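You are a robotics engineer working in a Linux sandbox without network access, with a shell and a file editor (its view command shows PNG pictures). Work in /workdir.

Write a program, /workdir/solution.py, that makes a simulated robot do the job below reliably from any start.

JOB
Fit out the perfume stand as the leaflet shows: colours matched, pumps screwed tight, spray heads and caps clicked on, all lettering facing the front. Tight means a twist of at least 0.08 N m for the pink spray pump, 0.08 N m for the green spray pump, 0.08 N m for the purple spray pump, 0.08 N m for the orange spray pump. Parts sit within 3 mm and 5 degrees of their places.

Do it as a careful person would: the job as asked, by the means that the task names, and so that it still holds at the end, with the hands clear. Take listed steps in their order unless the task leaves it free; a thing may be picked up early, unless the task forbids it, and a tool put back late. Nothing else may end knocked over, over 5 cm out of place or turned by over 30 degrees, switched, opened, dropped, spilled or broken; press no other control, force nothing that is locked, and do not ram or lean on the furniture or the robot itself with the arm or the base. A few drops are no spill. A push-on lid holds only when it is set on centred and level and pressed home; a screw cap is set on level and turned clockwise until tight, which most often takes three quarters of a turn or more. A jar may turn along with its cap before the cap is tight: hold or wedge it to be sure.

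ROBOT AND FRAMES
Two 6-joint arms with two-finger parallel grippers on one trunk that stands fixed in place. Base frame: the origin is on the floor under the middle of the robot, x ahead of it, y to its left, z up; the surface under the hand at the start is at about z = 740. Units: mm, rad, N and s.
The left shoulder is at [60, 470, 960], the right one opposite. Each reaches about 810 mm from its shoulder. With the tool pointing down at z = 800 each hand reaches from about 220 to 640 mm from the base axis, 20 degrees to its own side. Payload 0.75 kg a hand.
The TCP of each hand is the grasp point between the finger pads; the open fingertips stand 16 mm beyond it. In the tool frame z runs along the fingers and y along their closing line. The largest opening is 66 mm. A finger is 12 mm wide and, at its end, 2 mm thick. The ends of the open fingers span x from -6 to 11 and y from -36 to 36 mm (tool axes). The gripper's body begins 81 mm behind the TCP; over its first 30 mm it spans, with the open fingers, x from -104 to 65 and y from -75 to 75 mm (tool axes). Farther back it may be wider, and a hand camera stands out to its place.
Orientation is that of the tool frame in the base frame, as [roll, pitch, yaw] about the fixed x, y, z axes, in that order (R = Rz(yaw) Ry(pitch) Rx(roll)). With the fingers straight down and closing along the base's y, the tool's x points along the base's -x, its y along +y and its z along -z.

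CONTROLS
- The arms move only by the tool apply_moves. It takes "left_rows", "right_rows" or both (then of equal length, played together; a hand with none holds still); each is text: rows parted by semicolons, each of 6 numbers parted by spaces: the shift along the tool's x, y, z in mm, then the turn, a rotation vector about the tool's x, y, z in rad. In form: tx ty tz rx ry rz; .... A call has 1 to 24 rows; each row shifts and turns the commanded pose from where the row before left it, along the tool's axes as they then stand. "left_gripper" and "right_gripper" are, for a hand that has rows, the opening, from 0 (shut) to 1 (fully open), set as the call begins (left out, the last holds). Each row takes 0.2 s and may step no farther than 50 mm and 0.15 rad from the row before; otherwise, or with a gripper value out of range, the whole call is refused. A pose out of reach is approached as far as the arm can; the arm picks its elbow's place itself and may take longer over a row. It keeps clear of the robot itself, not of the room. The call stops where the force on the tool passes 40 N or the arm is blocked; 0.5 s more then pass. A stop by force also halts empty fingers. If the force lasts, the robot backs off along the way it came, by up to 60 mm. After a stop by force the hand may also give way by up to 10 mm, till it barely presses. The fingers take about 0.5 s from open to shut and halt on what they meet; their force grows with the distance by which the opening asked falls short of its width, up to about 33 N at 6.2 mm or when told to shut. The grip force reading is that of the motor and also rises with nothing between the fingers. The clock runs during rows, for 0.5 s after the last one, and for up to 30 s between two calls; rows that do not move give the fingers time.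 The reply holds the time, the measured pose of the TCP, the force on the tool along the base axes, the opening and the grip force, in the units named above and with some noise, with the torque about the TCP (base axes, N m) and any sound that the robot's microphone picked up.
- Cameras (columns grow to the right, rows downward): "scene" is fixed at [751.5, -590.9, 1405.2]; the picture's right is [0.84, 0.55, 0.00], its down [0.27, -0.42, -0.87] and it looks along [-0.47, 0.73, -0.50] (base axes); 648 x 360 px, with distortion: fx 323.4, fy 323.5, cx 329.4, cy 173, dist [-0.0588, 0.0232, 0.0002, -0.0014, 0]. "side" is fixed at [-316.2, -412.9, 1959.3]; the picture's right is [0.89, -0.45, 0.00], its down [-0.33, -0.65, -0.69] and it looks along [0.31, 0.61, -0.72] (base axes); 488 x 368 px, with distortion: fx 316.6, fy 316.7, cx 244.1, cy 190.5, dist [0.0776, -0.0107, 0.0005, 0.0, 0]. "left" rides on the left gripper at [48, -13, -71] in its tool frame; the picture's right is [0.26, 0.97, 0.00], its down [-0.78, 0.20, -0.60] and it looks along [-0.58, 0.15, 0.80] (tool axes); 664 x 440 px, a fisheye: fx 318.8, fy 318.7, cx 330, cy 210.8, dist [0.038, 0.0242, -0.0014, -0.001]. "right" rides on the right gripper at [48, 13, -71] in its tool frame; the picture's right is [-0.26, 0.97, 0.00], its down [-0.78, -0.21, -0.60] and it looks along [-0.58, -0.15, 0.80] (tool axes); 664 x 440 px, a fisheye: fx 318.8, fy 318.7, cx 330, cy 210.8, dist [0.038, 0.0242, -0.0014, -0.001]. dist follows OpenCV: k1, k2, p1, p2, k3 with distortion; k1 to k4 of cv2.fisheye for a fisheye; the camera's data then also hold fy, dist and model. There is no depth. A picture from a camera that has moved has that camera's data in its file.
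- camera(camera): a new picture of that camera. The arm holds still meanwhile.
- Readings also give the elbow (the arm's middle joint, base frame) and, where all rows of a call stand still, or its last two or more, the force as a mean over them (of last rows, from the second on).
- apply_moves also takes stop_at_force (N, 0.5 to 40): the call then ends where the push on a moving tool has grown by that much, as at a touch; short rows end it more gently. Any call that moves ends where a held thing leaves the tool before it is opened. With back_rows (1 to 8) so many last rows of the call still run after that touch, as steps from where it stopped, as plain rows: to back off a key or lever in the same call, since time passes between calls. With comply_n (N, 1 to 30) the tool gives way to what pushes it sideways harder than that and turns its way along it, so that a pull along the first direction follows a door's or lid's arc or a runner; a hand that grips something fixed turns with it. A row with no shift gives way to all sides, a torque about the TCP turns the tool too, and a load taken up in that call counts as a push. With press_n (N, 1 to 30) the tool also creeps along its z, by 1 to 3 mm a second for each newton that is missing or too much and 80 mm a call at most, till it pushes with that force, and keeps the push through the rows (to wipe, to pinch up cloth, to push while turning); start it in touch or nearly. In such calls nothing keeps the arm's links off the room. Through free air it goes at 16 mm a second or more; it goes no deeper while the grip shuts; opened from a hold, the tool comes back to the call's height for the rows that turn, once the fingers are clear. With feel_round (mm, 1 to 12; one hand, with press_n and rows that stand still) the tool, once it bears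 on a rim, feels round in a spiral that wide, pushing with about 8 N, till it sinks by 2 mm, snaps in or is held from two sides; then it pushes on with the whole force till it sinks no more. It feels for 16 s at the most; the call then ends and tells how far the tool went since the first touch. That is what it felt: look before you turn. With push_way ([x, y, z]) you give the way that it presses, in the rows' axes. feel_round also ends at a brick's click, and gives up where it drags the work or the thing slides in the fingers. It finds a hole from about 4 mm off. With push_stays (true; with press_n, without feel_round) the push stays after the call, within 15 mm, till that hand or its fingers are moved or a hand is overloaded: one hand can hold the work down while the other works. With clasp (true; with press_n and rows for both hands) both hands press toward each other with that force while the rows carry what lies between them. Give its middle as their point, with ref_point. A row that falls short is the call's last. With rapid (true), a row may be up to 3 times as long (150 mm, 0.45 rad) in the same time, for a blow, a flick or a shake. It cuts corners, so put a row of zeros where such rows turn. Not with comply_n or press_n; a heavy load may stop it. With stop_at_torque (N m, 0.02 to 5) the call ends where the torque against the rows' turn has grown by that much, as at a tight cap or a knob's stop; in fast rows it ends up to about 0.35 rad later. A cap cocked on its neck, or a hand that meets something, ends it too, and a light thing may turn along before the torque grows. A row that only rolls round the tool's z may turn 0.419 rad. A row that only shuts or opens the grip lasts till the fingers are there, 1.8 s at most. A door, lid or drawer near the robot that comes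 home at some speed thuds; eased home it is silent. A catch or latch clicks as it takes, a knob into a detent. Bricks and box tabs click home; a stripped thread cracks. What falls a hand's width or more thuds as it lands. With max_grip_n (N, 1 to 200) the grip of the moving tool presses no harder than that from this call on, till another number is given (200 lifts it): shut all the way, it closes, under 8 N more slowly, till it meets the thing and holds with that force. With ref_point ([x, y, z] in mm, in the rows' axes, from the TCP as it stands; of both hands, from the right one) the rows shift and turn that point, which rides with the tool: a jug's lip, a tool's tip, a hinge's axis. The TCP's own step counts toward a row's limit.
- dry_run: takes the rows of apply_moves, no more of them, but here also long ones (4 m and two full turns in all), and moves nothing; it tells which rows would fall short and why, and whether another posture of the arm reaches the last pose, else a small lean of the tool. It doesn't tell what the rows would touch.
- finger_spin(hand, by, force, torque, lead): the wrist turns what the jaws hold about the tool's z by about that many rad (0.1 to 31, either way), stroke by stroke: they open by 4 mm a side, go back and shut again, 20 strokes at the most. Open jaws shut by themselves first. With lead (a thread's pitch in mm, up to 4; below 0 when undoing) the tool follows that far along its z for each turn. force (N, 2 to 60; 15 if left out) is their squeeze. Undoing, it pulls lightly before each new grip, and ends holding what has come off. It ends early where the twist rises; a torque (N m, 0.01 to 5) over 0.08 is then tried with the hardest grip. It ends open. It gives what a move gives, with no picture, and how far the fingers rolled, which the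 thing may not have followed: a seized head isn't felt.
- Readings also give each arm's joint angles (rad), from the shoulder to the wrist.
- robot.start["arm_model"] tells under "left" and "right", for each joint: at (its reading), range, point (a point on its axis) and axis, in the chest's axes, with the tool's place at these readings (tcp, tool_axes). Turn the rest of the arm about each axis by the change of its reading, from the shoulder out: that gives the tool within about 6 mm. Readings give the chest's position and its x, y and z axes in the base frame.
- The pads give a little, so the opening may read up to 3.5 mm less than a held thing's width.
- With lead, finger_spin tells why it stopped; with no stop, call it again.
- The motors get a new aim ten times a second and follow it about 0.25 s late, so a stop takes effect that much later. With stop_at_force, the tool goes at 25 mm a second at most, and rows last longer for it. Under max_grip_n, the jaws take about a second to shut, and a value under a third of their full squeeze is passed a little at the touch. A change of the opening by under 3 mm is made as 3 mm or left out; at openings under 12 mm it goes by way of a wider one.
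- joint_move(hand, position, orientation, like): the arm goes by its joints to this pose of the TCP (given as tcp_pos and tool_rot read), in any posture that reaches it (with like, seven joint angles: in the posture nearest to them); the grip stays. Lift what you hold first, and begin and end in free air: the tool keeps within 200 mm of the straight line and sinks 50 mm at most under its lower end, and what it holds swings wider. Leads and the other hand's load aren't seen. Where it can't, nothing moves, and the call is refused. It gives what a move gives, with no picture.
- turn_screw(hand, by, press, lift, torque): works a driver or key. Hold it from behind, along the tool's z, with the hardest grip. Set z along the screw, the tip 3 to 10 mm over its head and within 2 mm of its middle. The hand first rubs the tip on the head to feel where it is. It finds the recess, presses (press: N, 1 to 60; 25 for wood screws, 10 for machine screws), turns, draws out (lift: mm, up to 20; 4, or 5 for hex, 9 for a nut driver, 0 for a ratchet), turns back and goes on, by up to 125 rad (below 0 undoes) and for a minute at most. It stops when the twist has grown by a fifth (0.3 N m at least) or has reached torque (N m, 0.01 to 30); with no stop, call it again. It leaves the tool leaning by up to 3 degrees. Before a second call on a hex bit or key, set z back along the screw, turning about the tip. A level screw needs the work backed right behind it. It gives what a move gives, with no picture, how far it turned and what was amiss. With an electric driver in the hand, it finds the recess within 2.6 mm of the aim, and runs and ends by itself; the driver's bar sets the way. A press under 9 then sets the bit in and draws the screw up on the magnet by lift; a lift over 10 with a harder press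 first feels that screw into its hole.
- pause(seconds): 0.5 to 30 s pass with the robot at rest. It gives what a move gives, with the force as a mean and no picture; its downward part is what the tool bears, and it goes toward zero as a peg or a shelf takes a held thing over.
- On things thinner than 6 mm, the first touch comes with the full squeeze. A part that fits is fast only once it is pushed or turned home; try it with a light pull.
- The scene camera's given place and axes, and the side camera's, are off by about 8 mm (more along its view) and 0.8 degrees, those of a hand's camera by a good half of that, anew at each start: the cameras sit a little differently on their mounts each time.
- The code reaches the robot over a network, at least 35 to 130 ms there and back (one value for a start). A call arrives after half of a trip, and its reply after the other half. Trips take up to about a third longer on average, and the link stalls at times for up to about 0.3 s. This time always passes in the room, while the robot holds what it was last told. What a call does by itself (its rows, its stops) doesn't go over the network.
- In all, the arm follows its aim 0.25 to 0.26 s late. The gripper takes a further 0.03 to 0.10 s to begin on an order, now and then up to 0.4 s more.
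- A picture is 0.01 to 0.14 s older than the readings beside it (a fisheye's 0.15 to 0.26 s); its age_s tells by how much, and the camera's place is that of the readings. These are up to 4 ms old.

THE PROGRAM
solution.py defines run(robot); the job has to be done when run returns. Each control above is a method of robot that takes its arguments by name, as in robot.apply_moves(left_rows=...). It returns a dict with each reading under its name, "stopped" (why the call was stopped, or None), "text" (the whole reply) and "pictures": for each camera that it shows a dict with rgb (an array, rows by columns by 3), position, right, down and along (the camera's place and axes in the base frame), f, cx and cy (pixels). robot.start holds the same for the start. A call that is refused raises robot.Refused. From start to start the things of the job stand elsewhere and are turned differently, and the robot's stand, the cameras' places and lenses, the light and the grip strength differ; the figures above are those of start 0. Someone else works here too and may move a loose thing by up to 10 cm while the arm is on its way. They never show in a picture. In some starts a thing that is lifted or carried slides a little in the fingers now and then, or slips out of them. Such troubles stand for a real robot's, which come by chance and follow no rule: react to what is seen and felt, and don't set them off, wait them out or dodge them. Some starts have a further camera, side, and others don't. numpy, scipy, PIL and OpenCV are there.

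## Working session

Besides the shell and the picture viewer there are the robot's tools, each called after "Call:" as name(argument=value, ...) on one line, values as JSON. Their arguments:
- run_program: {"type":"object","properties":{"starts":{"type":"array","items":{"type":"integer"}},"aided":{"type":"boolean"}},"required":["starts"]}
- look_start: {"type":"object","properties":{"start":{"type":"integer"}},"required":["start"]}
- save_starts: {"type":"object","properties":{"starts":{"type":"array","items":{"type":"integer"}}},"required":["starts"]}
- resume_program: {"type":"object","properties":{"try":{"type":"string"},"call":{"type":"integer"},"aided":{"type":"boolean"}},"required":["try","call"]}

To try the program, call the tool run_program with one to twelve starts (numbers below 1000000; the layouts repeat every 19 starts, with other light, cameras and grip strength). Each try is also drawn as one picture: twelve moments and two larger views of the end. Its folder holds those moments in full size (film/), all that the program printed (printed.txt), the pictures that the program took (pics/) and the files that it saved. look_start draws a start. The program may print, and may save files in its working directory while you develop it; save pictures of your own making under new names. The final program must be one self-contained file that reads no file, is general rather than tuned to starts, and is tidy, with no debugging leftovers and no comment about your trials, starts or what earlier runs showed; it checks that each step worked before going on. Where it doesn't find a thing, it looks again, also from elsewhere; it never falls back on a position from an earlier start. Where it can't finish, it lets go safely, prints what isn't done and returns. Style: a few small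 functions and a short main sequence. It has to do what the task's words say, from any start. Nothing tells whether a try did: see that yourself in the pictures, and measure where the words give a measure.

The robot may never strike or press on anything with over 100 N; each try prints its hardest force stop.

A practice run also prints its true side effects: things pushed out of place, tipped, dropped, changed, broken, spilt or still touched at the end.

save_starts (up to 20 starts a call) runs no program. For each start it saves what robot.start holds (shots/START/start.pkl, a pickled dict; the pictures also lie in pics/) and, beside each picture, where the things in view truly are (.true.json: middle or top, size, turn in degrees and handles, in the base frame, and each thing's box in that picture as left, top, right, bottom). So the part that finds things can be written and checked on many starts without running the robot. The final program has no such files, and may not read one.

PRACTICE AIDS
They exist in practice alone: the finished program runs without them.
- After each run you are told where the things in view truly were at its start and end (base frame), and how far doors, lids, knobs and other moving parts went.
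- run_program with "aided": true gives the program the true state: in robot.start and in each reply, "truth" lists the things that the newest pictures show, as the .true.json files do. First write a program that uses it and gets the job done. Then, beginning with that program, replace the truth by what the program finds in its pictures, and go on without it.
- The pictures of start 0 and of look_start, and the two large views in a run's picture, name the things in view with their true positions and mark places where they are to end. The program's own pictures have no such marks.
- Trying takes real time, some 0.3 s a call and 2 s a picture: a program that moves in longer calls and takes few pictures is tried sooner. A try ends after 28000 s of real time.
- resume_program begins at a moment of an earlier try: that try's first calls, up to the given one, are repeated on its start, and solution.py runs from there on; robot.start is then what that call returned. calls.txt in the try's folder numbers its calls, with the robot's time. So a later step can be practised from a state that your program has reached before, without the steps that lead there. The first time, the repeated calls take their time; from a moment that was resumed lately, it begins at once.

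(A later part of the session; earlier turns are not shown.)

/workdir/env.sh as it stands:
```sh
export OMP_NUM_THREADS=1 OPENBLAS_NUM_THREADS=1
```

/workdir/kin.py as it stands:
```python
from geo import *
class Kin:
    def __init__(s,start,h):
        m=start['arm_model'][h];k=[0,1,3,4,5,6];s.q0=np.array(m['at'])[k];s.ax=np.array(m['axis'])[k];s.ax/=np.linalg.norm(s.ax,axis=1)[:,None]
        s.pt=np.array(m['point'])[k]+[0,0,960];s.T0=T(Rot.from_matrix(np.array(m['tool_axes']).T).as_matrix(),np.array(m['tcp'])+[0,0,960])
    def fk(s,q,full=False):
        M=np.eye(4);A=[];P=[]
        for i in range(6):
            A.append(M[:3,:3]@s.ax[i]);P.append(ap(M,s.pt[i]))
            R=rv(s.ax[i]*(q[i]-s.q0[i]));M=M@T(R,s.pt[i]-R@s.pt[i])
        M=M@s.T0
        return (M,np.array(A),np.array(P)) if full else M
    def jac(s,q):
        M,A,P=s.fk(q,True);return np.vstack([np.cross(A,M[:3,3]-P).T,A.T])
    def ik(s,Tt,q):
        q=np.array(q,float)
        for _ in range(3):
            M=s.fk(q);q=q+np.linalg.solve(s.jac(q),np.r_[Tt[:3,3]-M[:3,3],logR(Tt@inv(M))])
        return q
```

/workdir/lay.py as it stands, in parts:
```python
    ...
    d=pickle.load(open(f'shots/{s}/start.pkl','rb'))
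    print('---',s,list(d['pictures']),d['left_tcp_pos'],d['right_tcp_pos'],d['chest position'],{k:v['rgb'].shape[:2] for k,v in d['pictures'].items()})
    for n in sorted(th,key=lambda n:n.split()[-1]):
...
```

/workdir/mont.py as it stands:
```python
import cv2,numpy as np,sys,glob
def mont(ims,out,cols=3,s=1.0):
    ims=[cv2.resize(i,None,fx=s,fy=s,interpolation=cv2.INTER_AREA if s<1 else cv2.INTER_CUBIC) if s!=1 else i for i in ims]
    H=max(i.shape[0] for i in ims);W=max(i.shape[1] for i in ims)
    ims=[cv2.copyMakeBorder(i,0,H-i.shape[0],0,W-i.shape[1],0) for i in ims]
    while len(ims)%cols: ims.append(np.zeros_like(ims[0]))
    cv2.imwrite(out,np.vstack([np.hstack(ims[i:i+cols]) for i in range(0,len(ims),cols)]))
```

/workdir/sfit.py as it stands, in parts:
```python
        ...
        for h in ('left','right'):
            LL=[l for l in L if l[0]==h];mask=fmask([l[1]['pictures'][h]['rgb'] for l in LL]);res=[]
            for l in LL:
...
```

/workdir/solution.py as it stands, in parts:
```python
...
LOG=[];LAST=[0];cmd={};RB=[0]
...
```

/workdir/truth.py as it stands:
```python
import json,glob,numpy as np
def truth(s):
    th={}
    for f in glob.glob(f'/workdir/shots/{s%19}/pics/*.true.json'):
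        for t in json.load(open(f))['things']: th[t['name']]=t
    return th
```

View /workdir/start0/pics/000_scene.png

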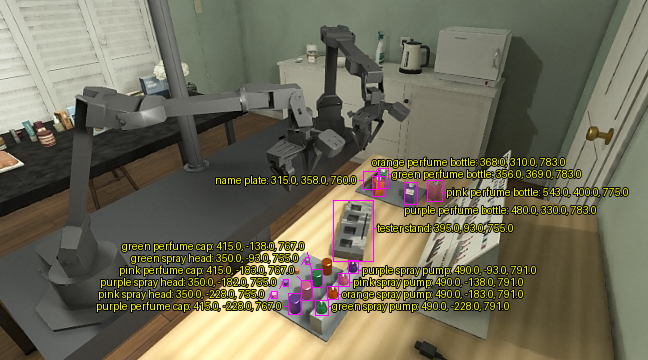

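```bash
cd /workdir; . env.sh; ls v runs; python - <<'E'
from truth import truth
for s in range(19):
    th=truth(s)
    print('---',s)
    def f(n):
        t=th[n]; return '%s(%d,%d,%d y%d%s)'%(n.split()[0][:2],*t['centre'],t['yaw'],' L' if t['tilt']>30 else '')
    for k in ('stand','plate','bottle','pump','head','cap'):
        print('  ',k,' '.join(f(n) for n in th if n.split()[-1]==k))
E
```

```text
runs:
002_start0
003_start0
004_start3
004_start4
005_start4
006_start4
007_start4

v:
004_start3.png
004_start4.png
a.png
b.png
h0.png
h1.png
h2.png
h3.png
sc0.png
sc1.png
--- 0
   stand te(395,93,755 y110)
   plate na(315,358,760 y-91)
   bottle pi(543,400,775 y-121) gr(356,369,783 y-77) pu(480,330,783 y9) or(368,310,783 y-134)
   pump pi(490,-138,791 y-90) gr(490,-228,791 y-90) pu(490,-93,791 y-90) or(490,-183,791 y-90)
   head pi(350,-228,755 y-90) gr(350,-93,755 y-90) pu(350,-182,755 y-90)
   cap pi(415,-183,767 y-90) gr(415,-138,767 y-90) pu(415,-228,767 y-90)
--- 1
   stand te(416,142,755 y-108)
   plate na(277,388,760 y-95)
   bottle pi(561,455,775 y112) gr(415,447,783 y-123) pu(453,357,783 y-132) or(346,313,783 y-26)
   pump pi(440,-88,791 y-90) gr(440,-178,791 y-90) pu(440,-43,791 y-90) or(440,-133,791 y-90)
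   head pi(300,-178,755 y-90) gr(300,-43,755 y-90) pu(300,-132,755 y-90)
   cap pi(365,-133,767 y-90) gr(365,-88,767 y-90) pu(365,-178,767 y-90)
--- 2
   stand te(498,53,755 y85)
   plate na(361,269,760 y-89)
   bottle pi(642,319,775 y-38) gr(379,408,756 y121 L) pu(544,229,783 y-68) or(447,219,783 y-4)
   pump pi(540,-187,791 y-90) gr(540,-277,791 y-90) pu(540,-142,791 y-90) or(540,-232,791 y-90)
   head pi(400,-277,755 y-90) gr(400,-142,755 y-90) pu(400,-232,755 y-90)
   cap pi(465,-232,767 y-90) gr(465,-187,767 y-90) pu(481,-294,761 y149 L)
--- 3
   stand te(323,-9,755 y-113)
   plate na(235,231,760 y-86)
   bottle pi(481,287,775 y153) gr(269,273,783 y46) pu(394,189,783 y-95) or(248,102,756 y-22 L)
   pump pi(390,-238,791 y-90) gr(390,-328,791 y-90) pu(390,-193,791 y-90) or(390,-283,791 y-90)
   head pi(249,-346,755 y-115) gr(250,-193,755 y-90) pu(250,-283,755 y-90)
   cap pi(315,-283,767 y-90) gr(315,-238,767 y-90) pu(315,-328,767 y-90)
--- 4
   stand te(320,-74,755 y-90)
   plate na(216,220,760 y-98)
   bottle pi(411,70,775 y-166) gr(344,259,783 y49) pu(397,147,783 y-95) or(298,179,783 y-176)
   pump pi(375,-290,791 y-93) gr(371,-380,791 y-93) pu(377,-245,791 y-93) or(373,-335,791 y-93)
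   head pi(231,-373,755 y-93) gr(237,-238,755 y-93) pu(233,-328,755 y-93)
   cap pi(298,-331,767 y-93) gr(300,-286,767 y-93) pu(296,-376,767 y-93)
--- 5
   stand te(367,44,755 y-95)
   plate na(236,309,760 y-91)
   bottle pi(490,370,756 y100 L) gr(280,343,783 y-80) pu(425,235,783 y143) or(278,187,756 y-24 L)
   pump pi(384,-175,791 y-88) gr(387,-265,791 y-88) pu(383,-130,791 y-88) or(385,-220,791 y-88)
   head pi(236,-276,755 y-38) gr(243,-134,755 y-88) pu(245,-224,755 y-88)
   cap pi(310,-222,767 y-88) gr(309,-177,767 y-88) pu(312,-267,767 y-88)
--- 6
   stand te(353,-57,755 y-86)
   plate na(260,181,760 y-81)
   bottle pi(504,207,775 y107) gr(297,248,783 y85) pu(484,93,756 y29 L) or(335,158,783 y-88)
   pump pi(429,-287,791 y-93) gr(423,-376,791 y-93) pu(431,-242,791 y-93) or(426,-332,791 y-93)
   head pi(284,-368,755 y-93) gr(291,-234,755 y-93) pu(286,-324,755 y-93)
   cap pi(351,-327,767 y-93) gr(354,-282,767 y-93) pu(331,-386,761 y-176 L)
--- 7
   stand te(413,46,755 y-83)
   plate na(335,290,760 y-90)
   bottle pi(519,353,783 y125) gr(465,271,783 y-88) pu(582,318,756 y-136 L) or(394,267,783 y-74)
   pump pi(488,-182,791 y-90) gr(488,-272,791 y-90) pu(489,-137,791 y-90) or(488,-227,791 y-90)
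   head pi(348,-271,755 y-90) gr(349,-136,755 y-90) pu(348,-226,755 y-90)
   cap pi(413,-227,767 y-90) gr(413,-182,767 y-90) pu(413,-272,767 y-90)
--- 8
   stand te(427,81,755 y-74)
   plate na(331,339,760 y-89)
   bottle pi(608,402,775 y-72) gr(404,400,783 y-104) pu(509,216,756 y94 L) or(404,266,783 y111)
   pump pi(490,-138,791 y-90) gr(490,-228,791 y-90) pu(490,-93,791 y-90) or(490,-183,791 y-90)
   head pi(366,-238,755 y59) gr(350,-93,755 y-90) pu(350,-183,755 y-90)
   cap pi(415,-183,767 y-90) gr(415,-138,767 y-90) pu(415,-228,767 y-90)
--- 9
   stand te(475,56,755 y-98)
   plate na(366,326,760 y-100)
   bottle pi(639,304,775 y159) gr(422,346,783 y11) pu(602,219,756 y49 L) or(429,279,783 y-107)
   pump pi(483,-172,761 y-142 L) gr(518,-261,791 y-92) pu(522,-126,791 y-92) or(519,-216,791 y-92)
   head pi(394,-261,755 y-160) gr(382,-122,755 y-92) pu(379,-212,755 y-92)
   cap pi(444,-214,767 y-92) gr(446,-169,767 y-92) pu(443,-259,767 y-92)
--- 10
   stand te(316,55,755 y-140)
   plate na(209,286,760 y-92)
   bottle pi(401,330,783 y121) gr(291,401,756 y167 L) pu(445,247,756 y-89 L) or(242,300,783 y79)
   pump pi(390,-187,791 y-90) gr(390,-277,791 y-90) pu(356,-111,753 y156 L) or(390,-232,791 y-90)
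   head pi(250,-277,755 y-90) gr(250,-142,755 y-90) pu(250,-232,755 y-90)
   cap pi(315,-232,767 y-90) gr(315,-187,767 y-90) pu(315,-277,767 y-90)
--- 11
   stand te(452,92,755 y102)
   plate na(313,327,760 y-74)
   bottle pi(643,391,775 y45) gr(376,419,783 y-176) pu(491,254,756 y-153 L) or(383,301,783 y-142)
   pump pi(474,-141,791 y-91) gr(473,-231,791 y-91) pu(447,-92,763 y-113 L) or(473,-186,791 y-91)
   head pi(333,-229,755 y-91) gr(335,-94,755 y-91) pu(333,-184,755 y-91)
   cap pi(398,-185,767 y-91) gr(399,-140,767 y-91) pu(398,-230,767 y-91)
--- 12
   stand te(408,-43,755 y-103)
   plate na(303,200,760 y-94)
   bottle pi(659,238,775 y107) gr(415,231,783 y-149) pu(476,246,783 y-127) or(355,204,783 y-59)
   pump pi(490,-287,791 y-90) gr(490,-377,791 y-90) pu(490,-243,791 y-90) or(490,-332,791 y-90)
   head pi(350,-377,755 y-90) gr(336,-228,755 y-66) pu(338,-346,755 y-33)
   cap pi(415,-332,767 y-90) gr(415,-287,767 y-90) pu(415,-377,767 y-90)
--- 13
   stand te(413,92,755 y-92)
   plate na(349,350,760 y-87)
   bottle pi(536,232,775 y151) gr(390,398,783 y-67) pu(533,342,783 y92) or(274,400,756 y80 L)
   pump pi(490,-137,791 y-90) gr(490,-227,791 y-90) pu(490,-92,791 y-90) or(490,-182,791 y-90)
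   head pi(350,-227,755 y-90) gr(350,-92,755 y-90) pu(350,-182,755 y-90)
   cap pi(415,-182,767 y-90) gr(415,-137,767 y-90) pu(415,-227,767 y-90)
--- 14
   stand te(456,-10,755 y-79)
   plate na(385,240,760 y-90)
   bottle pi(578,122,775 y130) gr(451,381,756 y22 L) pu(668,286,775 y108) or(423,223,783 y-164)
   pump pi(540,-237,791 y-90) gr(540,-327,791 y-90) pu(540,-192,791 y-90) or(540,-282,791 y-90)
   head pi(400,-327,755 y-90) gr(400,-192,755 y-90) pu(400,-282,755 y-90)
   cap pi(465,-282,767 y-90) gr(465,-237,767 y-90) pu(465,-327,767 y-90)
--- 15
   stand te(512,140,755 y-105)
   plate na(395,396,760 y-83)
   bottle pi(572,391,783 y131) gr(436,464,783 y-70) pu(637,383,756 y-100 L) or(465,342,783 y143)
   pump pi(540,-87,791 y-90) gr(540,-177,791 y-90) pu(540,-42,791 y-90) or(540,-132,791 y-90)
   head pi(381,-197,755 y-116) gr(400,-42,755 y-90) pu(400,-132,755 y-90)
   cap pi(465,-132,767 y-90) gr(465,-87,767 y-90) pu(465,-177,767 y-90)
--- 16
   stand te(308,-8,755 y-116)
   plate na(235,240,760 y-90)
   bottle pi(464,306,775 y167) gr(303,296,783 y-20) pu(374,259,783 y74) or(305,205,783 y-97)
   pump pi(390,-237,791 y-90) gr(390,-328,791 y-90) pu(390,-193,791 y-90) or(390,-283,791 y-90)
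   head pi(250,-328,755 y-90) gr(250,-193,755 y-90) pu(250,-283,755 y-90)
   cap pi(315,-283,767 y-90) gr(315,-238,767 y-90) pu(316,-344,761 y166 L)
--- 17
   stand te(318,84,755 y-101)
   plate na(230,342,760 y-87)
   bottle pi(493,362,775 y-12) gr(298,381,783 y-101) pu(462,231,756 y-135 L) or(302,311,783 y-94)
   pump pi(390,-138,791 y-90) gr(390,-228,791 y-90) pu(390,-93,791 y-90) or(390,-183,791 y-90)
   head pi(250,-228,755 y-90) gr(250,-93,755 y-90) pu(250,-183,755 y-90)
   cap pi(315,-183,767 y-90) gr(315,-138,767 y-90) pu(302,-246,761 y-165 L)
--- 18
   stand te(344,-81,755 y159)
   plate na(263,215,760 y-95)
   bottle pi(472,82,775 y165) gr(327,84,756 y82 L) pu(510,283,756 y-69 L) or(336,240,783 y128)
   pump pi(432,-278,791 y-89) gr(434,-368,791 y-89) pu(432,-233,791 y-89) or(433,-323,791 y-89)
   head pi(294,-371,755 y-89) gr(283,-228,755 y-137) pu(293,-326,755 y-89)
   cap pi(358,-325,767 y-89) gr(357,-280,767 y-89) pu(359,-370,767 y-89)
```

```bash
cd /workdir; . env.sh; python - <<'E'
from geo import *
L=pickle.load(open('runs/003_start0/log.pkl','rb'))
print(len(L))
ims=[cv2.rotate(l[1]['pictures'][l[0]]['rgb'][...,::-1].copy(),cv2.ROTATE_180) for l in L]
for i,im in enumerate(ims): cv2.putText(im,str(i),(10,30),0,1,(0,0,255),2)
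mont([ims[i] for i in (0,2,4,5,6,7,8,9,13)],'v/a.png',3,.9)
mont([ims[i] for i in (14,15,16,17,18,19,20,21,24)],'v/b.png',3,.9)
E
```

```text
25
```

View /workdir/v/a.png

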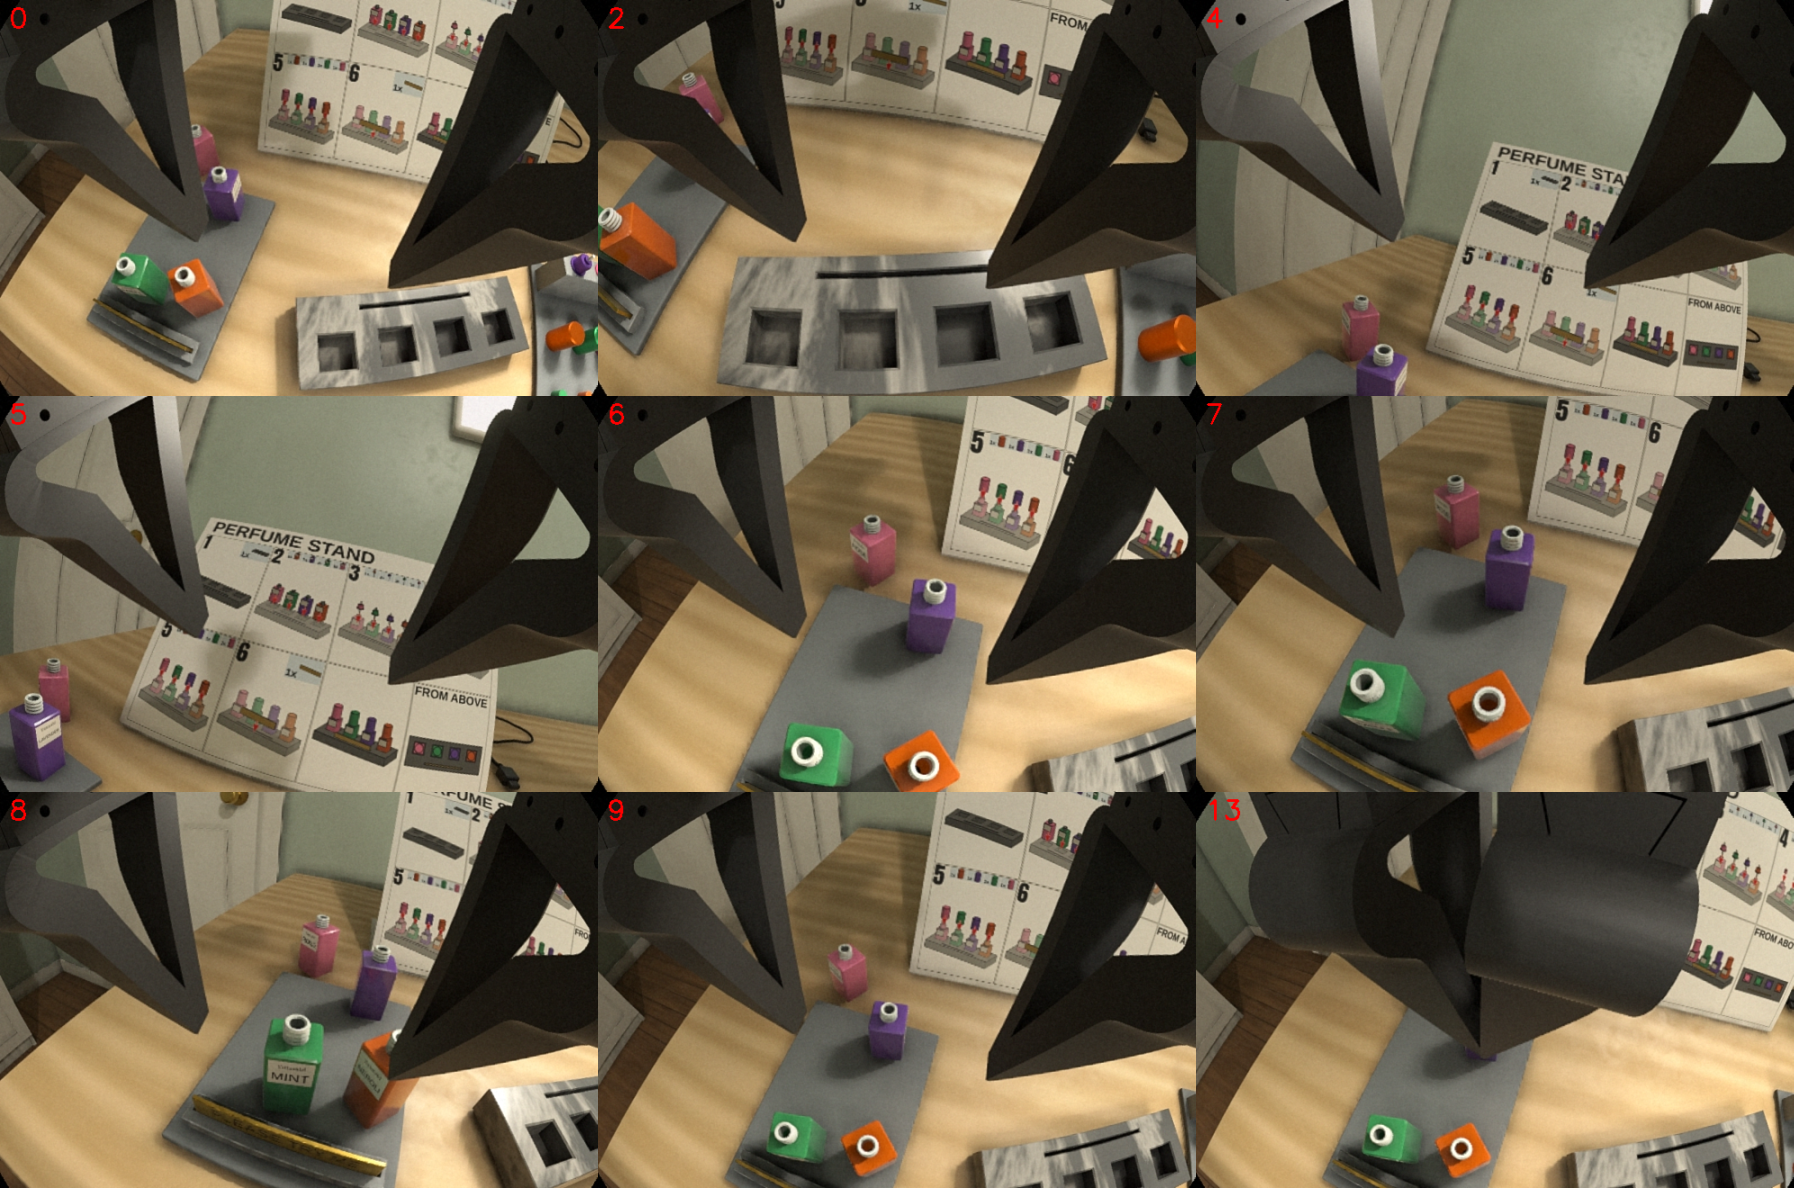

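View /workdir/v/b.png

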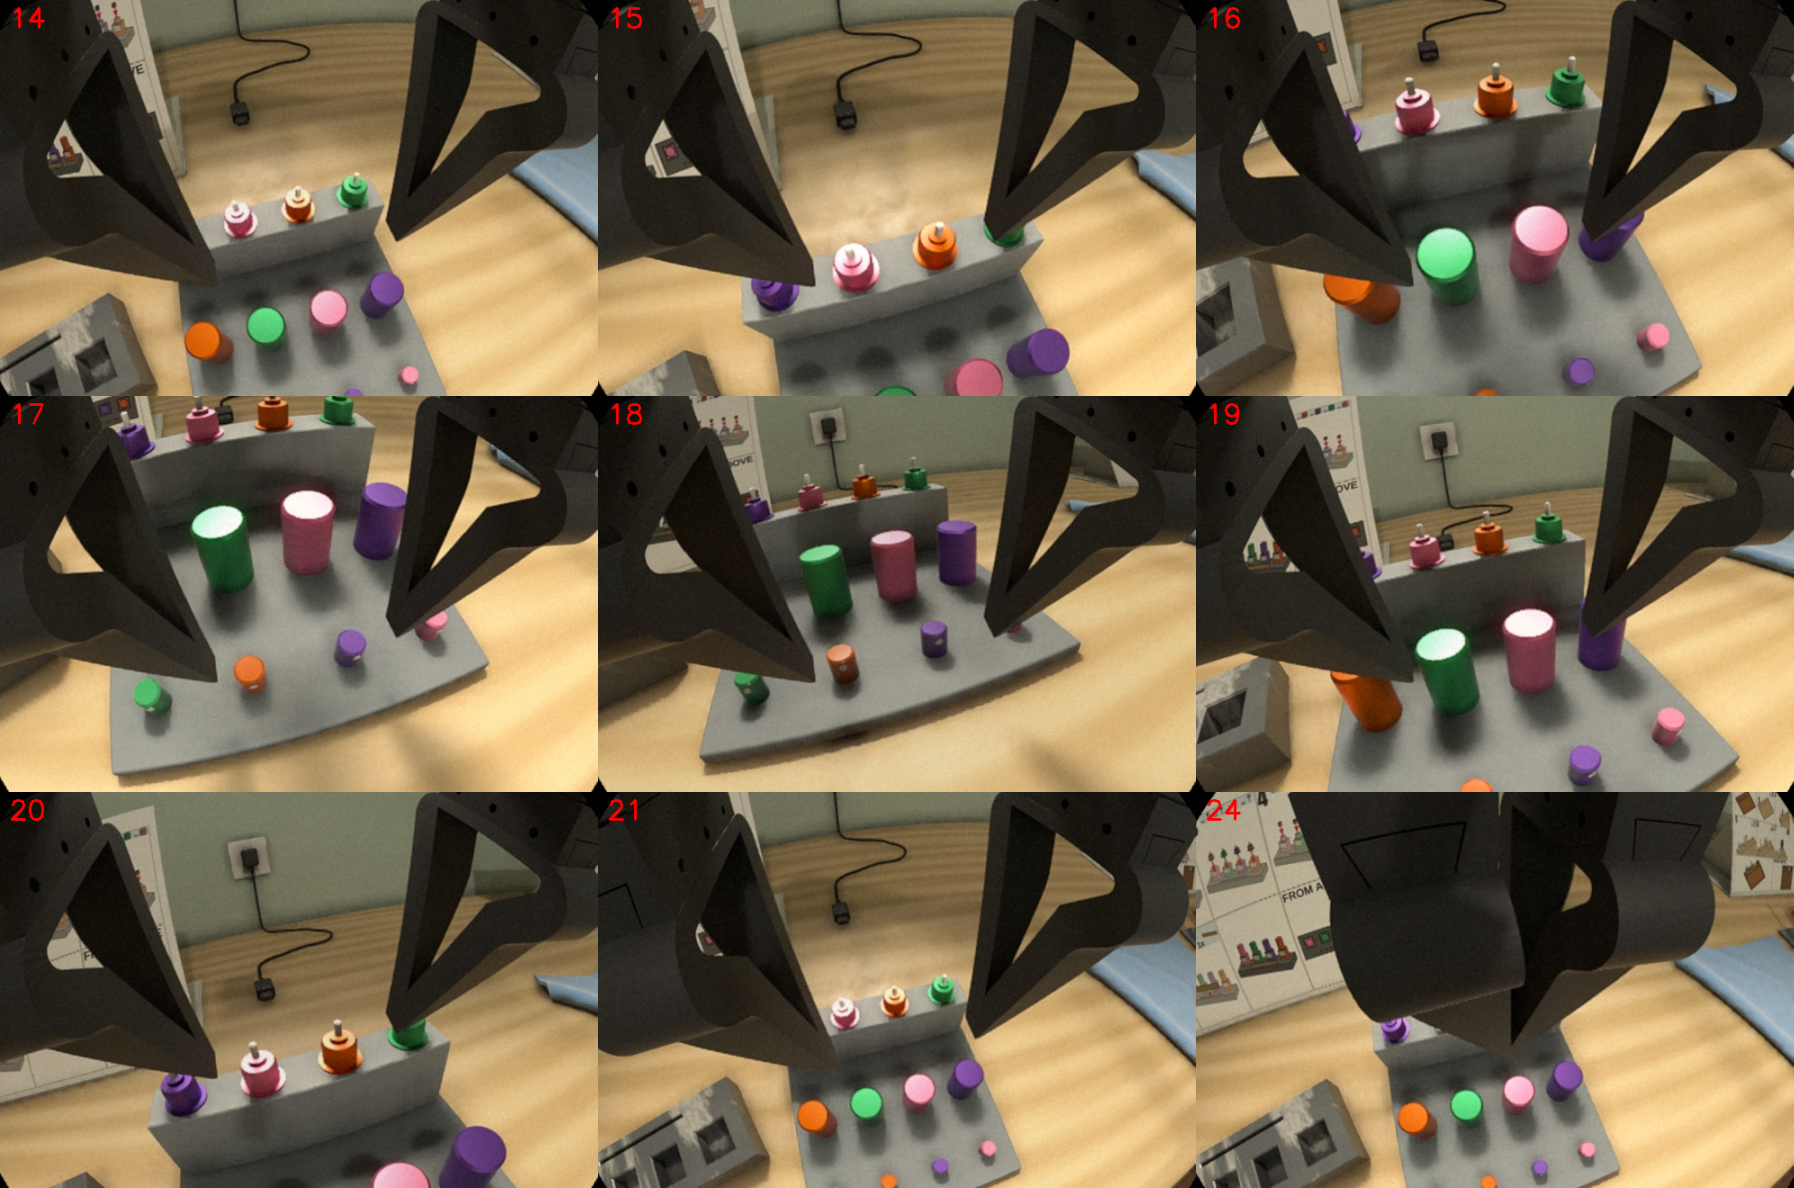

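```bash
cd /workdir; . env.sh; python - <<'E'
from geo import *
L=pickle.load(open('runs/005_start4/log.pkl','rb'))
print(len(L))
for l in L: print(l[0],l[2]['left_opening'],l[2]['right_opening'],l[2]['right_tcp_pos'],l[2]['right_tool_rot'],l[2]['left_tcp_pos'])
g=lambda im:(255*(im/255.)**.55).astype('u1')
ims=[g(cv2.rotate(l[1]['pictures'][l[0]]['rgb'][...,::-1].copy(),cv2.ROTATE_180)) for l in L]
for i,im in enumerate(ims): cv2.putText(im,str(i),(10,30),0,1,(0,0,255),2)
mont(ims[:6],'v/a.png',3,1)
E
cat err.py
```

```text
19
left 65.9 33.1 [349.5, -48.8, 950.6] [-1.864, 0.112, -0.738] [345.2, 13.8, 1042.3]
left 65.9 33.1 [349.0, -48.2, 950.0] [-1.93, 0.604, -0.913] [345.1, 13.7, 1042.4]
left 65.9 33.1 [349.1, -48.1, 950.2] [-2.217, 1.07, -1.286] [345.1, 13.6, 1042.5]
left 65.9 33.1 [349.0, -48.0, 950.3] [2.794, 1.26, -2.637] [345.0, 13.6, 1042.5]
left 65.9 33.1 [348.9, -48.4, 949.7] [2.742, 1.25, -2.705] [345.0, 13.5, 1042.6]
left 65.9 33.1 [347.8, -48.2, 948.6] [2.712, 1.239, -2.742] [345.0, 13.4, 1042.6]
left 65.9 33.1 [346.8, -47.9, 947.7] [2.667, 1.224, -2.798] [345.0, 13.4, 1042.7]
left 65.9 33.1 [223.0, -146.1, 1138.2] [-1.839, 0.724, -2.463] [427.7, 343.3, 1004.1]
left 50.0 33.1 [223.0, -146.0, 1138.3] [-1.839, 0.724, -2.463] [428.8, 343.4, 1004.9]
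left 33.1 33.1 [223.0, -145.8, 1138.3] [-1.841, 0.724, -2.463] [429.0, 343.2, 1004.8]
left 19.9 33.1 [223.1, -145.3, 1138.3] [-1.842, 0.724, -2.465] [429.8, 344.2, 1004.9]
left 10.1 33.1 [223.1, -145.2, 1138.3] [-1.842, 0.724, -2.465] [429.8, 343.8, 1004.9]
left 0.0 33.1 [223.1, -145.2, 1138.3] [-1.841, 0.726, -2.465] [430.0, 343.5, 1005.2]
right 0.0 65.9 [268.8, -110.2, 1191.4] [-1.681, 0.751, -2.236] [430.4, 343.6, 1005.2]
right 0.0 50.0 [268.7, -110.2, 1191.4] [-1.681, 0.747, -2.234] [430.5, 343.6, 1005.1]
right 0.0 33.1 [268.7, -110.2, 1191.4] [-1.681, 0.752, -2.235] [430.4, 343.8, 1004.8]
right 0.0 19.9 [268.7, -110.2, 1191.4] [-1.681, 0.751, -2.234] [430.4, 343.8, 1004.7]
right 0.0 10.1 [268.6, -110.2, 1191.1] [-1.683, 0.751, -2.237] [430.5, 343.8, 1004.7]
right 0.0 0.0 [268.6, -110.2, 1191.3] [-1.681, 0.75, -2.234] [430.5, 343.8, 1004.6]
from kin import *
from sfit import model,step
import sys
out=pickle.load(open('sfit.pkl','rb'));P=model()[0]
def gn(f,x,it=6):
    for _ in range(it):
        e=f(x);J=np.array([(f(x+np.eye(len(x))[i]*1e-4)-e)/1e-4 for i in range(len(x))]).T
        x=x-np.linalg.lstsq(J,e,rcond=None)[0]
    return x,J
def dl(A,B): D=inv(A)@B;return np.r_[D[:3,3],np.degrees(logR(D))]
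if __name__=='__main__':
 for key,res in out.items():
    st=pickle.load(open(f'shots/{key[0][-1]}/start.pkl','rb'));k=Kin(st,key[1])
    for r in res:
        q,n,w=r['obs'];f=lambda x:((proj(ap(step(r['M'],x*np.r_[1,1,1,[np.pi/180]*3]),P))-q)*n).sum(1)*w
        e=f(np.zeros(6));J=np.array([(f(np.eye(6)[i]*1e-4)-e)/1e-4 for i in range(6)]).T;W=1/(1+(e/.4)**2)
        r['cov']=inv(J.T@(J*W[:,None])/1.**2)
    print(key,'sd',np.median([np.sqrt(np.diag(r['cov'])) for r in res],0))
    X0=inv(res[0]['tool'])@res[0]['C']
    Q=[k.ik(r['tool'],np.array(r['q'])[[0,1,3,4,5,6]]) for r in res]
    def grav(q):
        M,A,Pp=k.fk(q,True);c=[(Pp[1]+Pp[2])/2,(Pp[2]+Pp[4])/2,ap(M,[0,0,-110])];m=[.8,.8,.9]
        return np.array([sum(mm*np.cross(cc-Pp[i],[0,0,-.01])@A[i] for j,(cc,mm) in enumerate(zip(c,m)) if j>=[0,0,1,2,2,2][i]) for i in range(6)])
    G=np.array([grav(q) for q in Q])
    def mdl(x,q,g):
        return T(p=x[20:23])@k.fk(q+np.radians(x[:6]+np.r_[0,x[6:10],0]*g))@X0@T(rv(np.radians(x[13:16])),x[10:13])
    sig=np.r_[[2]*6,.3,.3,2,2,4,4,4,.5,.5,.5,.3,.3,.3,.3,3,3,3]
    def f(x,full=False):
        S=res[0]['S']@T(Rz(x[19]),x[16:19]);E=[dl(r['M'],inv(mdl(x,q,g))@S) for r,q,g in zip(res,Q,G)]
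        if full: return np.array(E)
        E=np.array(E)/[.3,.3,.4,.8,.3,.15]*(np.array([r['ni'] for r in res])[:,None]/230)**2
        return np.r_[E.ravel(),x/sig]
    x,J=gn(f,np.zeros(23),4);print(' off',x[:6],'comp',x[6:10],'cam',(X0@T(p=x[10:13]))[:3,3],x[13:16],'S',x[16:])
    E=f(x,True);print(' rms',np.sqrt((E**2).mean(0)),'\n sd',np.sqrt(np.diag(inv(J.T@J))))
    if 0:
        for e,q,g,r in list(zip(E,Q,G,res))[:27]:
            S=res[0]['S'];Mt=S@T(Rz(x[19]),x[16:19])@inv(r['M']);Mp=mdl(x,q,g);M,A,_=k.fk(q,True)
            print('  ',q,e,r['ni'])
```

View /workdir/v/a.png

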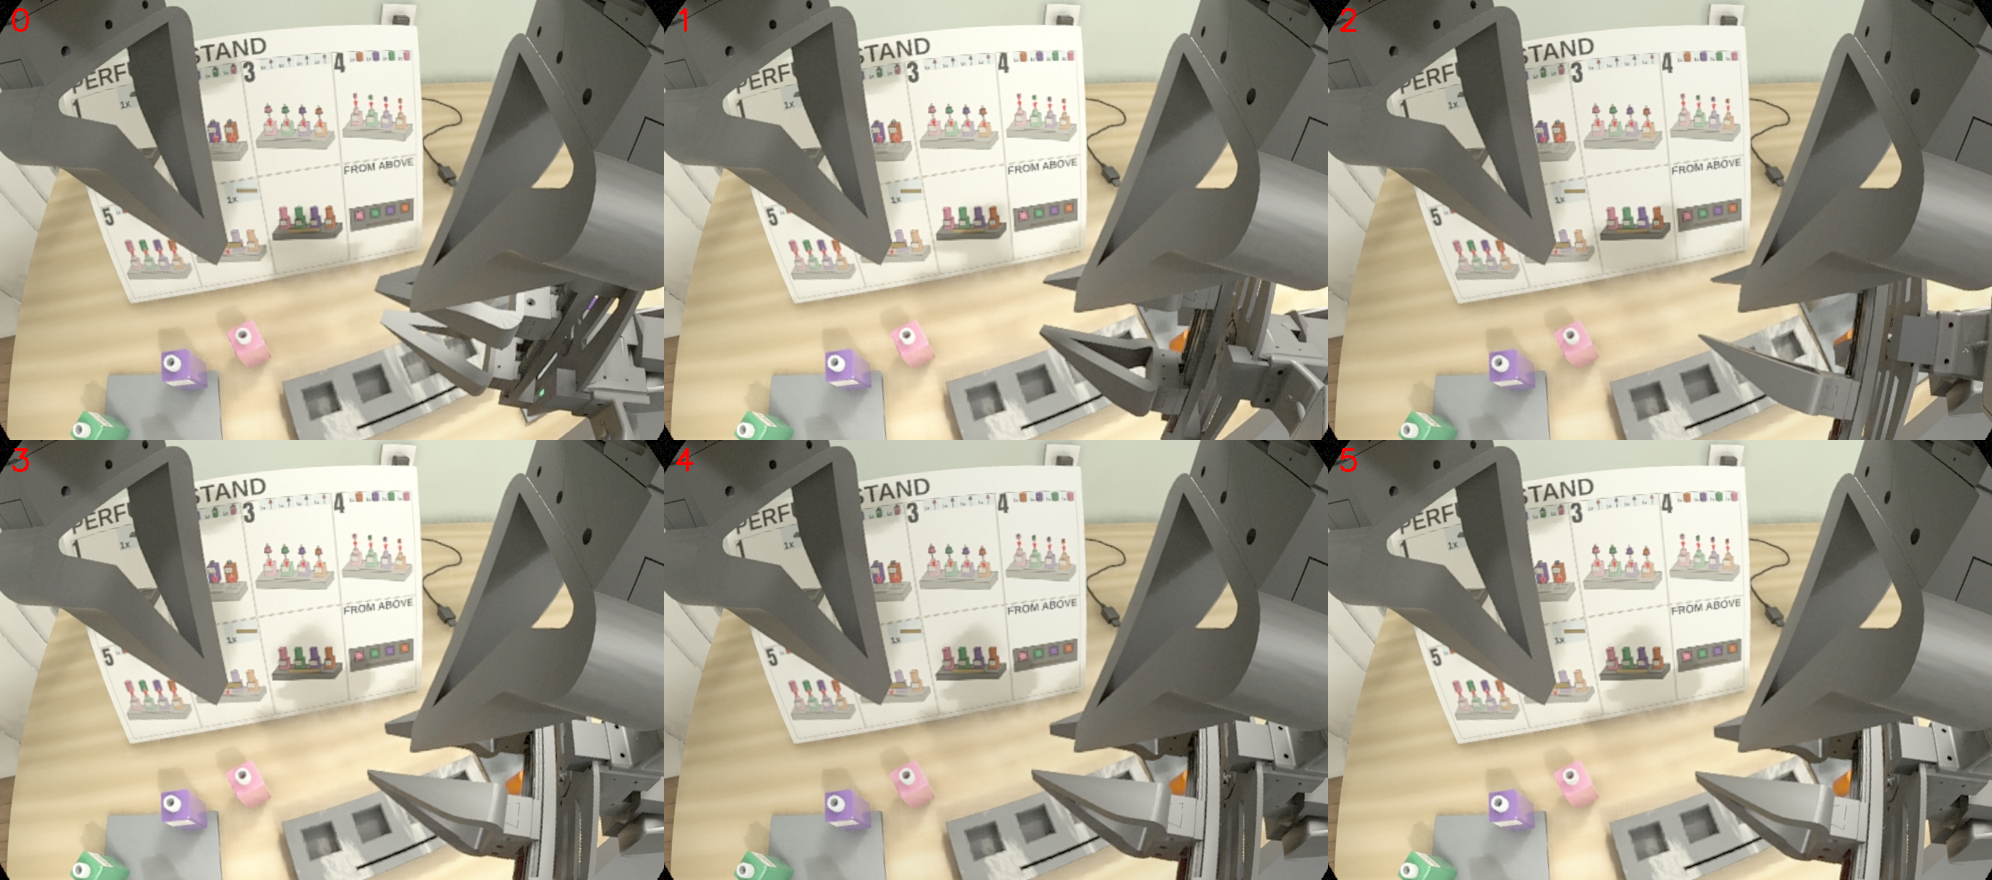

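```bash
cd /workdir; . env.sh; python - <<'E'
from kin import *
np.set_printoptions(precision=3, suppress=True, linewidth=200)
for s in (0,4):
  st=pickle.load(open(f'shots/{s}/start.pkl','rb'))
  print(st['chest position'],st['chest axes'])
  for h in ('left','right'):
    k=Kin(st,h)
    M,A,P=k.fk(np.zeros(6),True)
    print(h,'\n',np.c_[A,P],'\n',M)
    print(st['arm_model'][h]['range'])
print(st.keys()); print(st['text'])
E
cat runs/007_start4/calls.txt | head -20
```

```text
[-0.1, -0.3, 960.1] [[1.0, 0.0, 0.0], [0.0, 1.0, 0.0], [0.0, 0.0, 1.0]]
left 
 [[   0.       0.      -1.      60.     470.     912.   ]
 [   0.       1.       0.      60.     470.     960.   ]
 [   0.       1.      -0.     119.53   470.02  1259.977]
 [  -0.       0.      -1.     119.501  469.982 1459.963]
 [   0.       1.       0.     119.48   469.925 1559.988]
 [  -0.       0.      -1.     119.479  470.001 1664.796]] 
 [[   1.       0.001   -0.001  119.426]
 [  -0.001    1.      -0.     470.023]
 [   0.001    0.       1.    1759.803]
 [   0.       0.       0.       1.   ]]
[[-3.05433, 3.05433], [-1.81514, 1.22173], [0.0, 0.0], [0.03491, 3.10669], [-3.05433, 3.05433], [-1.8326, 2.19911], [-3.05433, 3.05433]]
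right 
 [[   0.       0.       1.      60.    -470.     911.9  ]
 [  -0.       1.       0.      60.    -470.     960.   ]
 [  -0.       1.      -0.     119.561 -469.949 1260.011]
 [   0.       0.       1.     119.605 -470.025 1459.971]
 [  -0.       1.      -0.     119.627 -469.963 1560.001]
 [   0.       0.       1.     119.628 -469.982 1664.711]] 
 [[   1.      -0.001   -0.001  119.605]
 [   0.001    1.       0.    -469.987]
 [   0.001   -0.       1.    1759.721]
 [   0.       0.       0.       1.   ]]
[[-3.05433, 3.05433], [-1.81514, 1.22173], [0.0, 0.0], [0.03491, 3.10669], [-3.05433, 3.05433], [-1.8326, 2.19911], [-3.05433, 3.05433]]
[0.1, -0.1, 960.0] [[1.0, 0.0, 0.0], [0.0, 1.0, 0.0], [0.0, 0.0, 1.0]]
left 
 [[   0.       0.      -1.      60.     470.     912.   ]
 [   0.       1.       0.      60.     470.     960.   ]
 [   0.       1.      -0.     119.565  469.984 1259.97 ]
 [  -0.      -0.      -1.     119.529  470.001 1460.022]
 [   0.       1.      -0.     119.51   470.036 1560.006]
 [  -0.      -0.      -1.     119.499  470.028 1664.818]] 
 [[   1.       0.001   -0.001  119.496]
 [  -0.001    1.       0.     470.028]
 [   0.001   -0.       1.    1759.829]
 [   0.       0.       0.       1.   ]]
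[[-3.05433, 3.05433], [-1.81514, 1.22173], [0.0, 0.0], [0.03491, 3.10669], [-3.05433, 3.05433], [-1.8326, 2.19911], [-3.05433, 3.05433]]
right 
 [[   0.       0.       1.      60.    -470.     911.9  ]
 [  -0.       1.       0.      60.    -470.     960.   ]
 [  -0.       1.       0.     119.538 -469.976 1260.03 ]
 [   0.      -0.       1.     119.538 -470.056 1460.095]
 [   0.       1.       0.     119.636 -469.988 1560.094]
 [   0.      -0.       1.     119.673 -470.002 1664.8  ]] 
 [[   1.      -0.001   -0.001  119.606]
 [   0.001    1.      -0.    -470.03 ]
 [   0.001    0.       1.    1759.804]
 [   0.       0.       0.       1.   ]]
[[-3.05433, 3.05433], [-1.81514, 1.22173], [0.0, 0.0], [0.03491, 3.10669], [-3.05433, 3.05433], [-1.8326, 2.19911], [-3.05433, 3.05433]]
dict_keys(['stopped', 'text', 'time', 'left_tcp_pos', 'left_tool_rot', 'left_contact_force', 'left_wrist_torque', 'left_opening', 'left_gripper_force', 'left_joint angles', 'left_elbow', 'right_tcp_pos', 'right_tool_rot', 'right_contact_force', 'right_wrist_torque', 'right_opening', 'right_gripper_force', 'right_joint angles', 'right_elbow', 'chest position', 'chest axes', 'pictures', 'arm_model'])
time: 0.0
left_tcp_pos: [352.9, 22.9, 959.4]
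left_tool_rot: [3.129, -0.007, 3.14]
left_contact_force: [0.5, 0.1, -0.5]
left_wrist_torque: [-0.03, -0.01, 0.02]
left_opening: 65.9
left_gripper_force: 0.2
left_joint angles: [0.991, 0.695, 0.0, 0.855, 0.0, 1.607, 0.99]
left_elbow: [189.9, 271.0, 1153.0]
right_tcp_pos: [385.0, -401.0, 1079.6]
right_tool_rot: [3.141, -0.009, -3.14]
right_contact_force: [-0.5, -0.9, -0.6]
right_wrist_torque: [-0.05, 0.01, 0.01]
right_opening: 65.9
right_gripper_force: 0.0
right_joint angles: [0.208, -0.082, 0.0, 1.6, 0.002, 1.634, 0.206]
right_elbow: [94.2, -462.8, 1263.9]
chest position: [0.1, -0.1, 960.0]
chest axes: [[1.0, 0.0, 0.0], [0.0, 1.0, 0.0], [0.0, 0.0, 1.0]]
1 2.2 s apply_moves
2 4.7 s apply_moves
3 5.7 s apply_moves
4 5.7 s camera
5 6.5 s apply_moves
6 6.5 s camera
7 7.4 s apply_moves
8 8.3 s apply_moves
9 9.2 s apply_moves
10 9.2 s camera
11 10.1 s apply_moves
12 11.0 s apply_moves
13 11.8 s apply_moves
14 12.1 s camera
15 12.9 s apply_moves
16 13.8 s apply_moves
17 14.7 s apply_moves
18 14.8 s camera
19 15.6 s apply_moves
20 16.5 s apply_moves
```

```bash
mkdir -p /workdir/src /workdir/exp; cd /workdir; . env.sh
cat > src/a_geom.py <<'E'
"""Fits out the perfume stand: bottles, pumps, spray heads, caps and the name plate."""
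import itertools

import cv2
import numpy as np
from scipy.spatial.transform import Rotation

inv, norm, rad = np.linalg.inv, np.linalg.norm, np.radians
X, Y, Z = np.eye(3)


# ---------------------------------------------------------------- geometry

def frame(turn=(0, 0, 0), at=(0, 0, 0)):
    """A 4 x 4 pose from a rotation (vector or matrix) and a position."""
    turn, pose = np.asarray(turn, float), np.eye(4)
    pose[:3, :3] = turn if turn.ndim == 2 else cv2.Rodrigues(turn)[0]
    pose[:3, 3] = at
    return pose


def shift(x=0, y=0, z=0):
    return frame(at=(x, y, z))


def turn_of(pose):
    return Rotation.from_matrix(pose[:3, :3]).as_rotvec()


def carry(pose, points):
    return np.asarray(points, float) @ pose[:3, :3].T + pose[:3, 3]


def unit(v):
    return v / (norm(v, axis=-1, keepdims=True) + 1e-12)


def wrap(angle):
    return (angle + np.pi) % (2 * np.pi) - np.pi


def yaw_of(pose):
    return np.arctan2(pose[1, 0], pose[0, 0])


def between(a, b, share):
    """The pose that lies this share of the way from a to b."""
    pose = a @ frame(share * turn_of(inv(a) @ b))
    pose[:3, 3] = a[:3, 3] + share * (b[:3, 3] - a[:3, 3])
    return pose


# ---------------------------------------------------------------- arm kinematics

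UPPER, CRANK, FOREARM, HAND = 300.0, 59.55, 300.0, 199.8
LOWEST = np.array([-2.9, -1.7, 0.3, -2.9, 0.2, -2.95])
HIGHEST = np.array([2.9, 1.17, 3.0, 2.9, 2.12, 2.95])


def forward(shoulder, q):
    return (frame(q[0] * Z, shoulder) @ frame(q[1] * Y) @ frame(q[2] * Y, (CRANK, 0, UPPER))
            @ frame(q[3] * Z) @ frame(q[4] * Y, (0, 0, FOREARM)) @ frame(q[5] * Z) @ shift(z=HAND))


def inverse(shoulder, poses):
    """Joint angles (elbow up, wrist bent down) for one or many tool poses; NaN where out of reach."""
    axes = poses[..., :3, :3]
    x, y, z = np.moveaxis(poses[..., :3, 3] - HAND * axes[..., 2] - shoulder, -1, 0)
    out, link, crank = np.hypot(x, y), np.hypot(UPPER, CRANK), np.arctan2(CRANK, UPPER)
    with np.errstate(invalid='ignore'):
        bend = np.arccos((out ** 2 + z ** 2 - link ** 2 - FOREARM ** 2) / (2 * link * FOREARM))
    waist = np.arctan2(y, x)
    lean = np.arctan2(out, z) - np.arctan2(FOREARM * np.sin(bend), link + FOREARM * np.cos(bend))
    cw, sw, cp, sp = np.cos(waist), np.sin(waist), np.cos(lean + bend), np.sin(lean + bend)
    forearm = np.stack([np.stack([cw * cp, sw * cp, -sp], -1), np.stack([-sw, cw, 0 * cw], -1),
                        np.stack([cw * sp, sw * sp, cp], -1)], -2)
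    w = forearm @ axes
    return np.stack([waist, lean - crank, bend + crank, np.arctan2(w[..., 1, 2], w[..., 0, 2]),
                     np.arccos(np.clip(w[..., 2, 2], -1, 1)), np.arctan2(w[..., 2, 1], -w[..., 2, 0])], -1)
E
cat > exp/e1.py <<'E'
import pickle
def down(yaw=0,pitch=0,roll=0,at=(0,0,0)):
    return frame(rad(yaw)*Z,at)@frame(-rad(pitch)*Y)@frame(rad(roll)*X)@frame(np.diag([-1.,1,-1]))
SH={'left':np.array([60,470,960.]),'right':np.array([60,-470,960.])}
def meas(r,h): return frame(Rotation.from_euler('xyz',r[h+'_tool_rot']).as_matrix(),r[h+'_tcp_pos'])
def run(robot):
    H=('left','right');cmd={h:meas(robot.start,h) for h in H};LOG=[]
    def go(tag,goal,n=None,pad=0,**kw):
        qa={h:inverse(SH[h],cmd[h]) for h in H};qb={h:inverse(SH[h],goal[h]) for h in H}
        if n is None: n=int(max(1,max(np.ceil(abs(qb[h]-qa[h]).max()/.06) for h in H)))
        rows={h:[] for h in H}
        for h in H:
            for i in range(n):
                P=forward(SH[h],qa[h]+(qb[h]-qa[h])*(i+1)/n);D=inv(cmd[h])@P;cmd[h]=P
                rows[h].append(' '.join('%.5f'%v for v in [*D[:3,3],*turn_of(D)]))
            rows[h]+=['0 0 0 0 0 0']*pad
        for i in range(0,n+pad,24):
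            r=robot.apply_moves(**{h+'_rows':';'.join(rows[h][i:i+24]) for h in H},**kw)
        LOG.append((tag,dict(cmd),{k:v for k,v in r.items() if k!='pictures'}))
    base={'left':down(-40,at=(420,170,950)),'right':down(40,at=(420,-170,950))}
    go('go',base)
    for i in range(8): go('zero',cmd.copy())
    for i in range(25): go('down',{h:shift(z=-1.5)@cmd[h] for h in H})
    for i in range(4): go('zero',cmd.copy(),pad=5)
    for i in range(15): go('down3',{h:shift(z=-1.5)@cmd[h] for h in H},n=3)
    for i in range(25): go('side',{h:shift(.3,.4*(1 if h=='left' else -1))@cmd[h] for h in H})
    for i in range(15): go('tiny',{h:shift(z=-.02)@cmd[h] for h in H})
    rng=np.random.default_rng(1)
    for i in range(90):
        g={}
        for h,s in zip(H,(1,-1)):
            while 1:
                r_=rng.uniform(250,720);a=rng.uniform(-50,5)*s
                at=SH[h]+[r_*np.cos(rad(a)),r_*np.sin(rad(a)),rng.uniform(-30,10)]
                P=down(a+rng.uniform(-10,10),rng.uniform(-5,45),rng.uniform(-20,20),at)@frame(rng.uniform(-1,1)*Z)
                if i%3: P=shift(*rng.normal(0,12,3))@cmd[h]@frame(rng.normal(0,.04,3))
                q=inverse(SH[h],P)
                if (q>LOWEST).all() and (q<HIGHEST).all() and P[1,3]*s>130 and P[0,3]<520 and P[2,3]>900: break
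            g[h]=P
        go('rand',g)
    pickle.dump(LOG,open('log.pkl','wb'))
E
cat src/a_geom.py exp/e1.py > solution.py
python - <<'E'
from solution import *
st=pickle.load(open('shots/4/start.pkl','rb'))
for h in SH: print(inverse(SH[h],meas(st,h)),st[h+'_joint angles'], abs(forward(SH[h],inverse(SH[h],meas(st,h)))-meas(st,h)).max())
E
```

```text
[-9.91233993e-01  6.92839323e-01  8.56673291e-01  1.06343781e-03
  1.60644814e+00 -9.89566994e-01] [0.991, 0.695, 0.0, 0.855, 0.0, 1.607, 0.99] 5.3290705182007514e-14
[ 0.20774468 -0.08331157  1.60249523  0.00242675  1.63109695  0.20629041] [0.208, -0.082, 0.0, 1.6, 0.002, 1.634, 0.206] 5.684341886080802e-14
```

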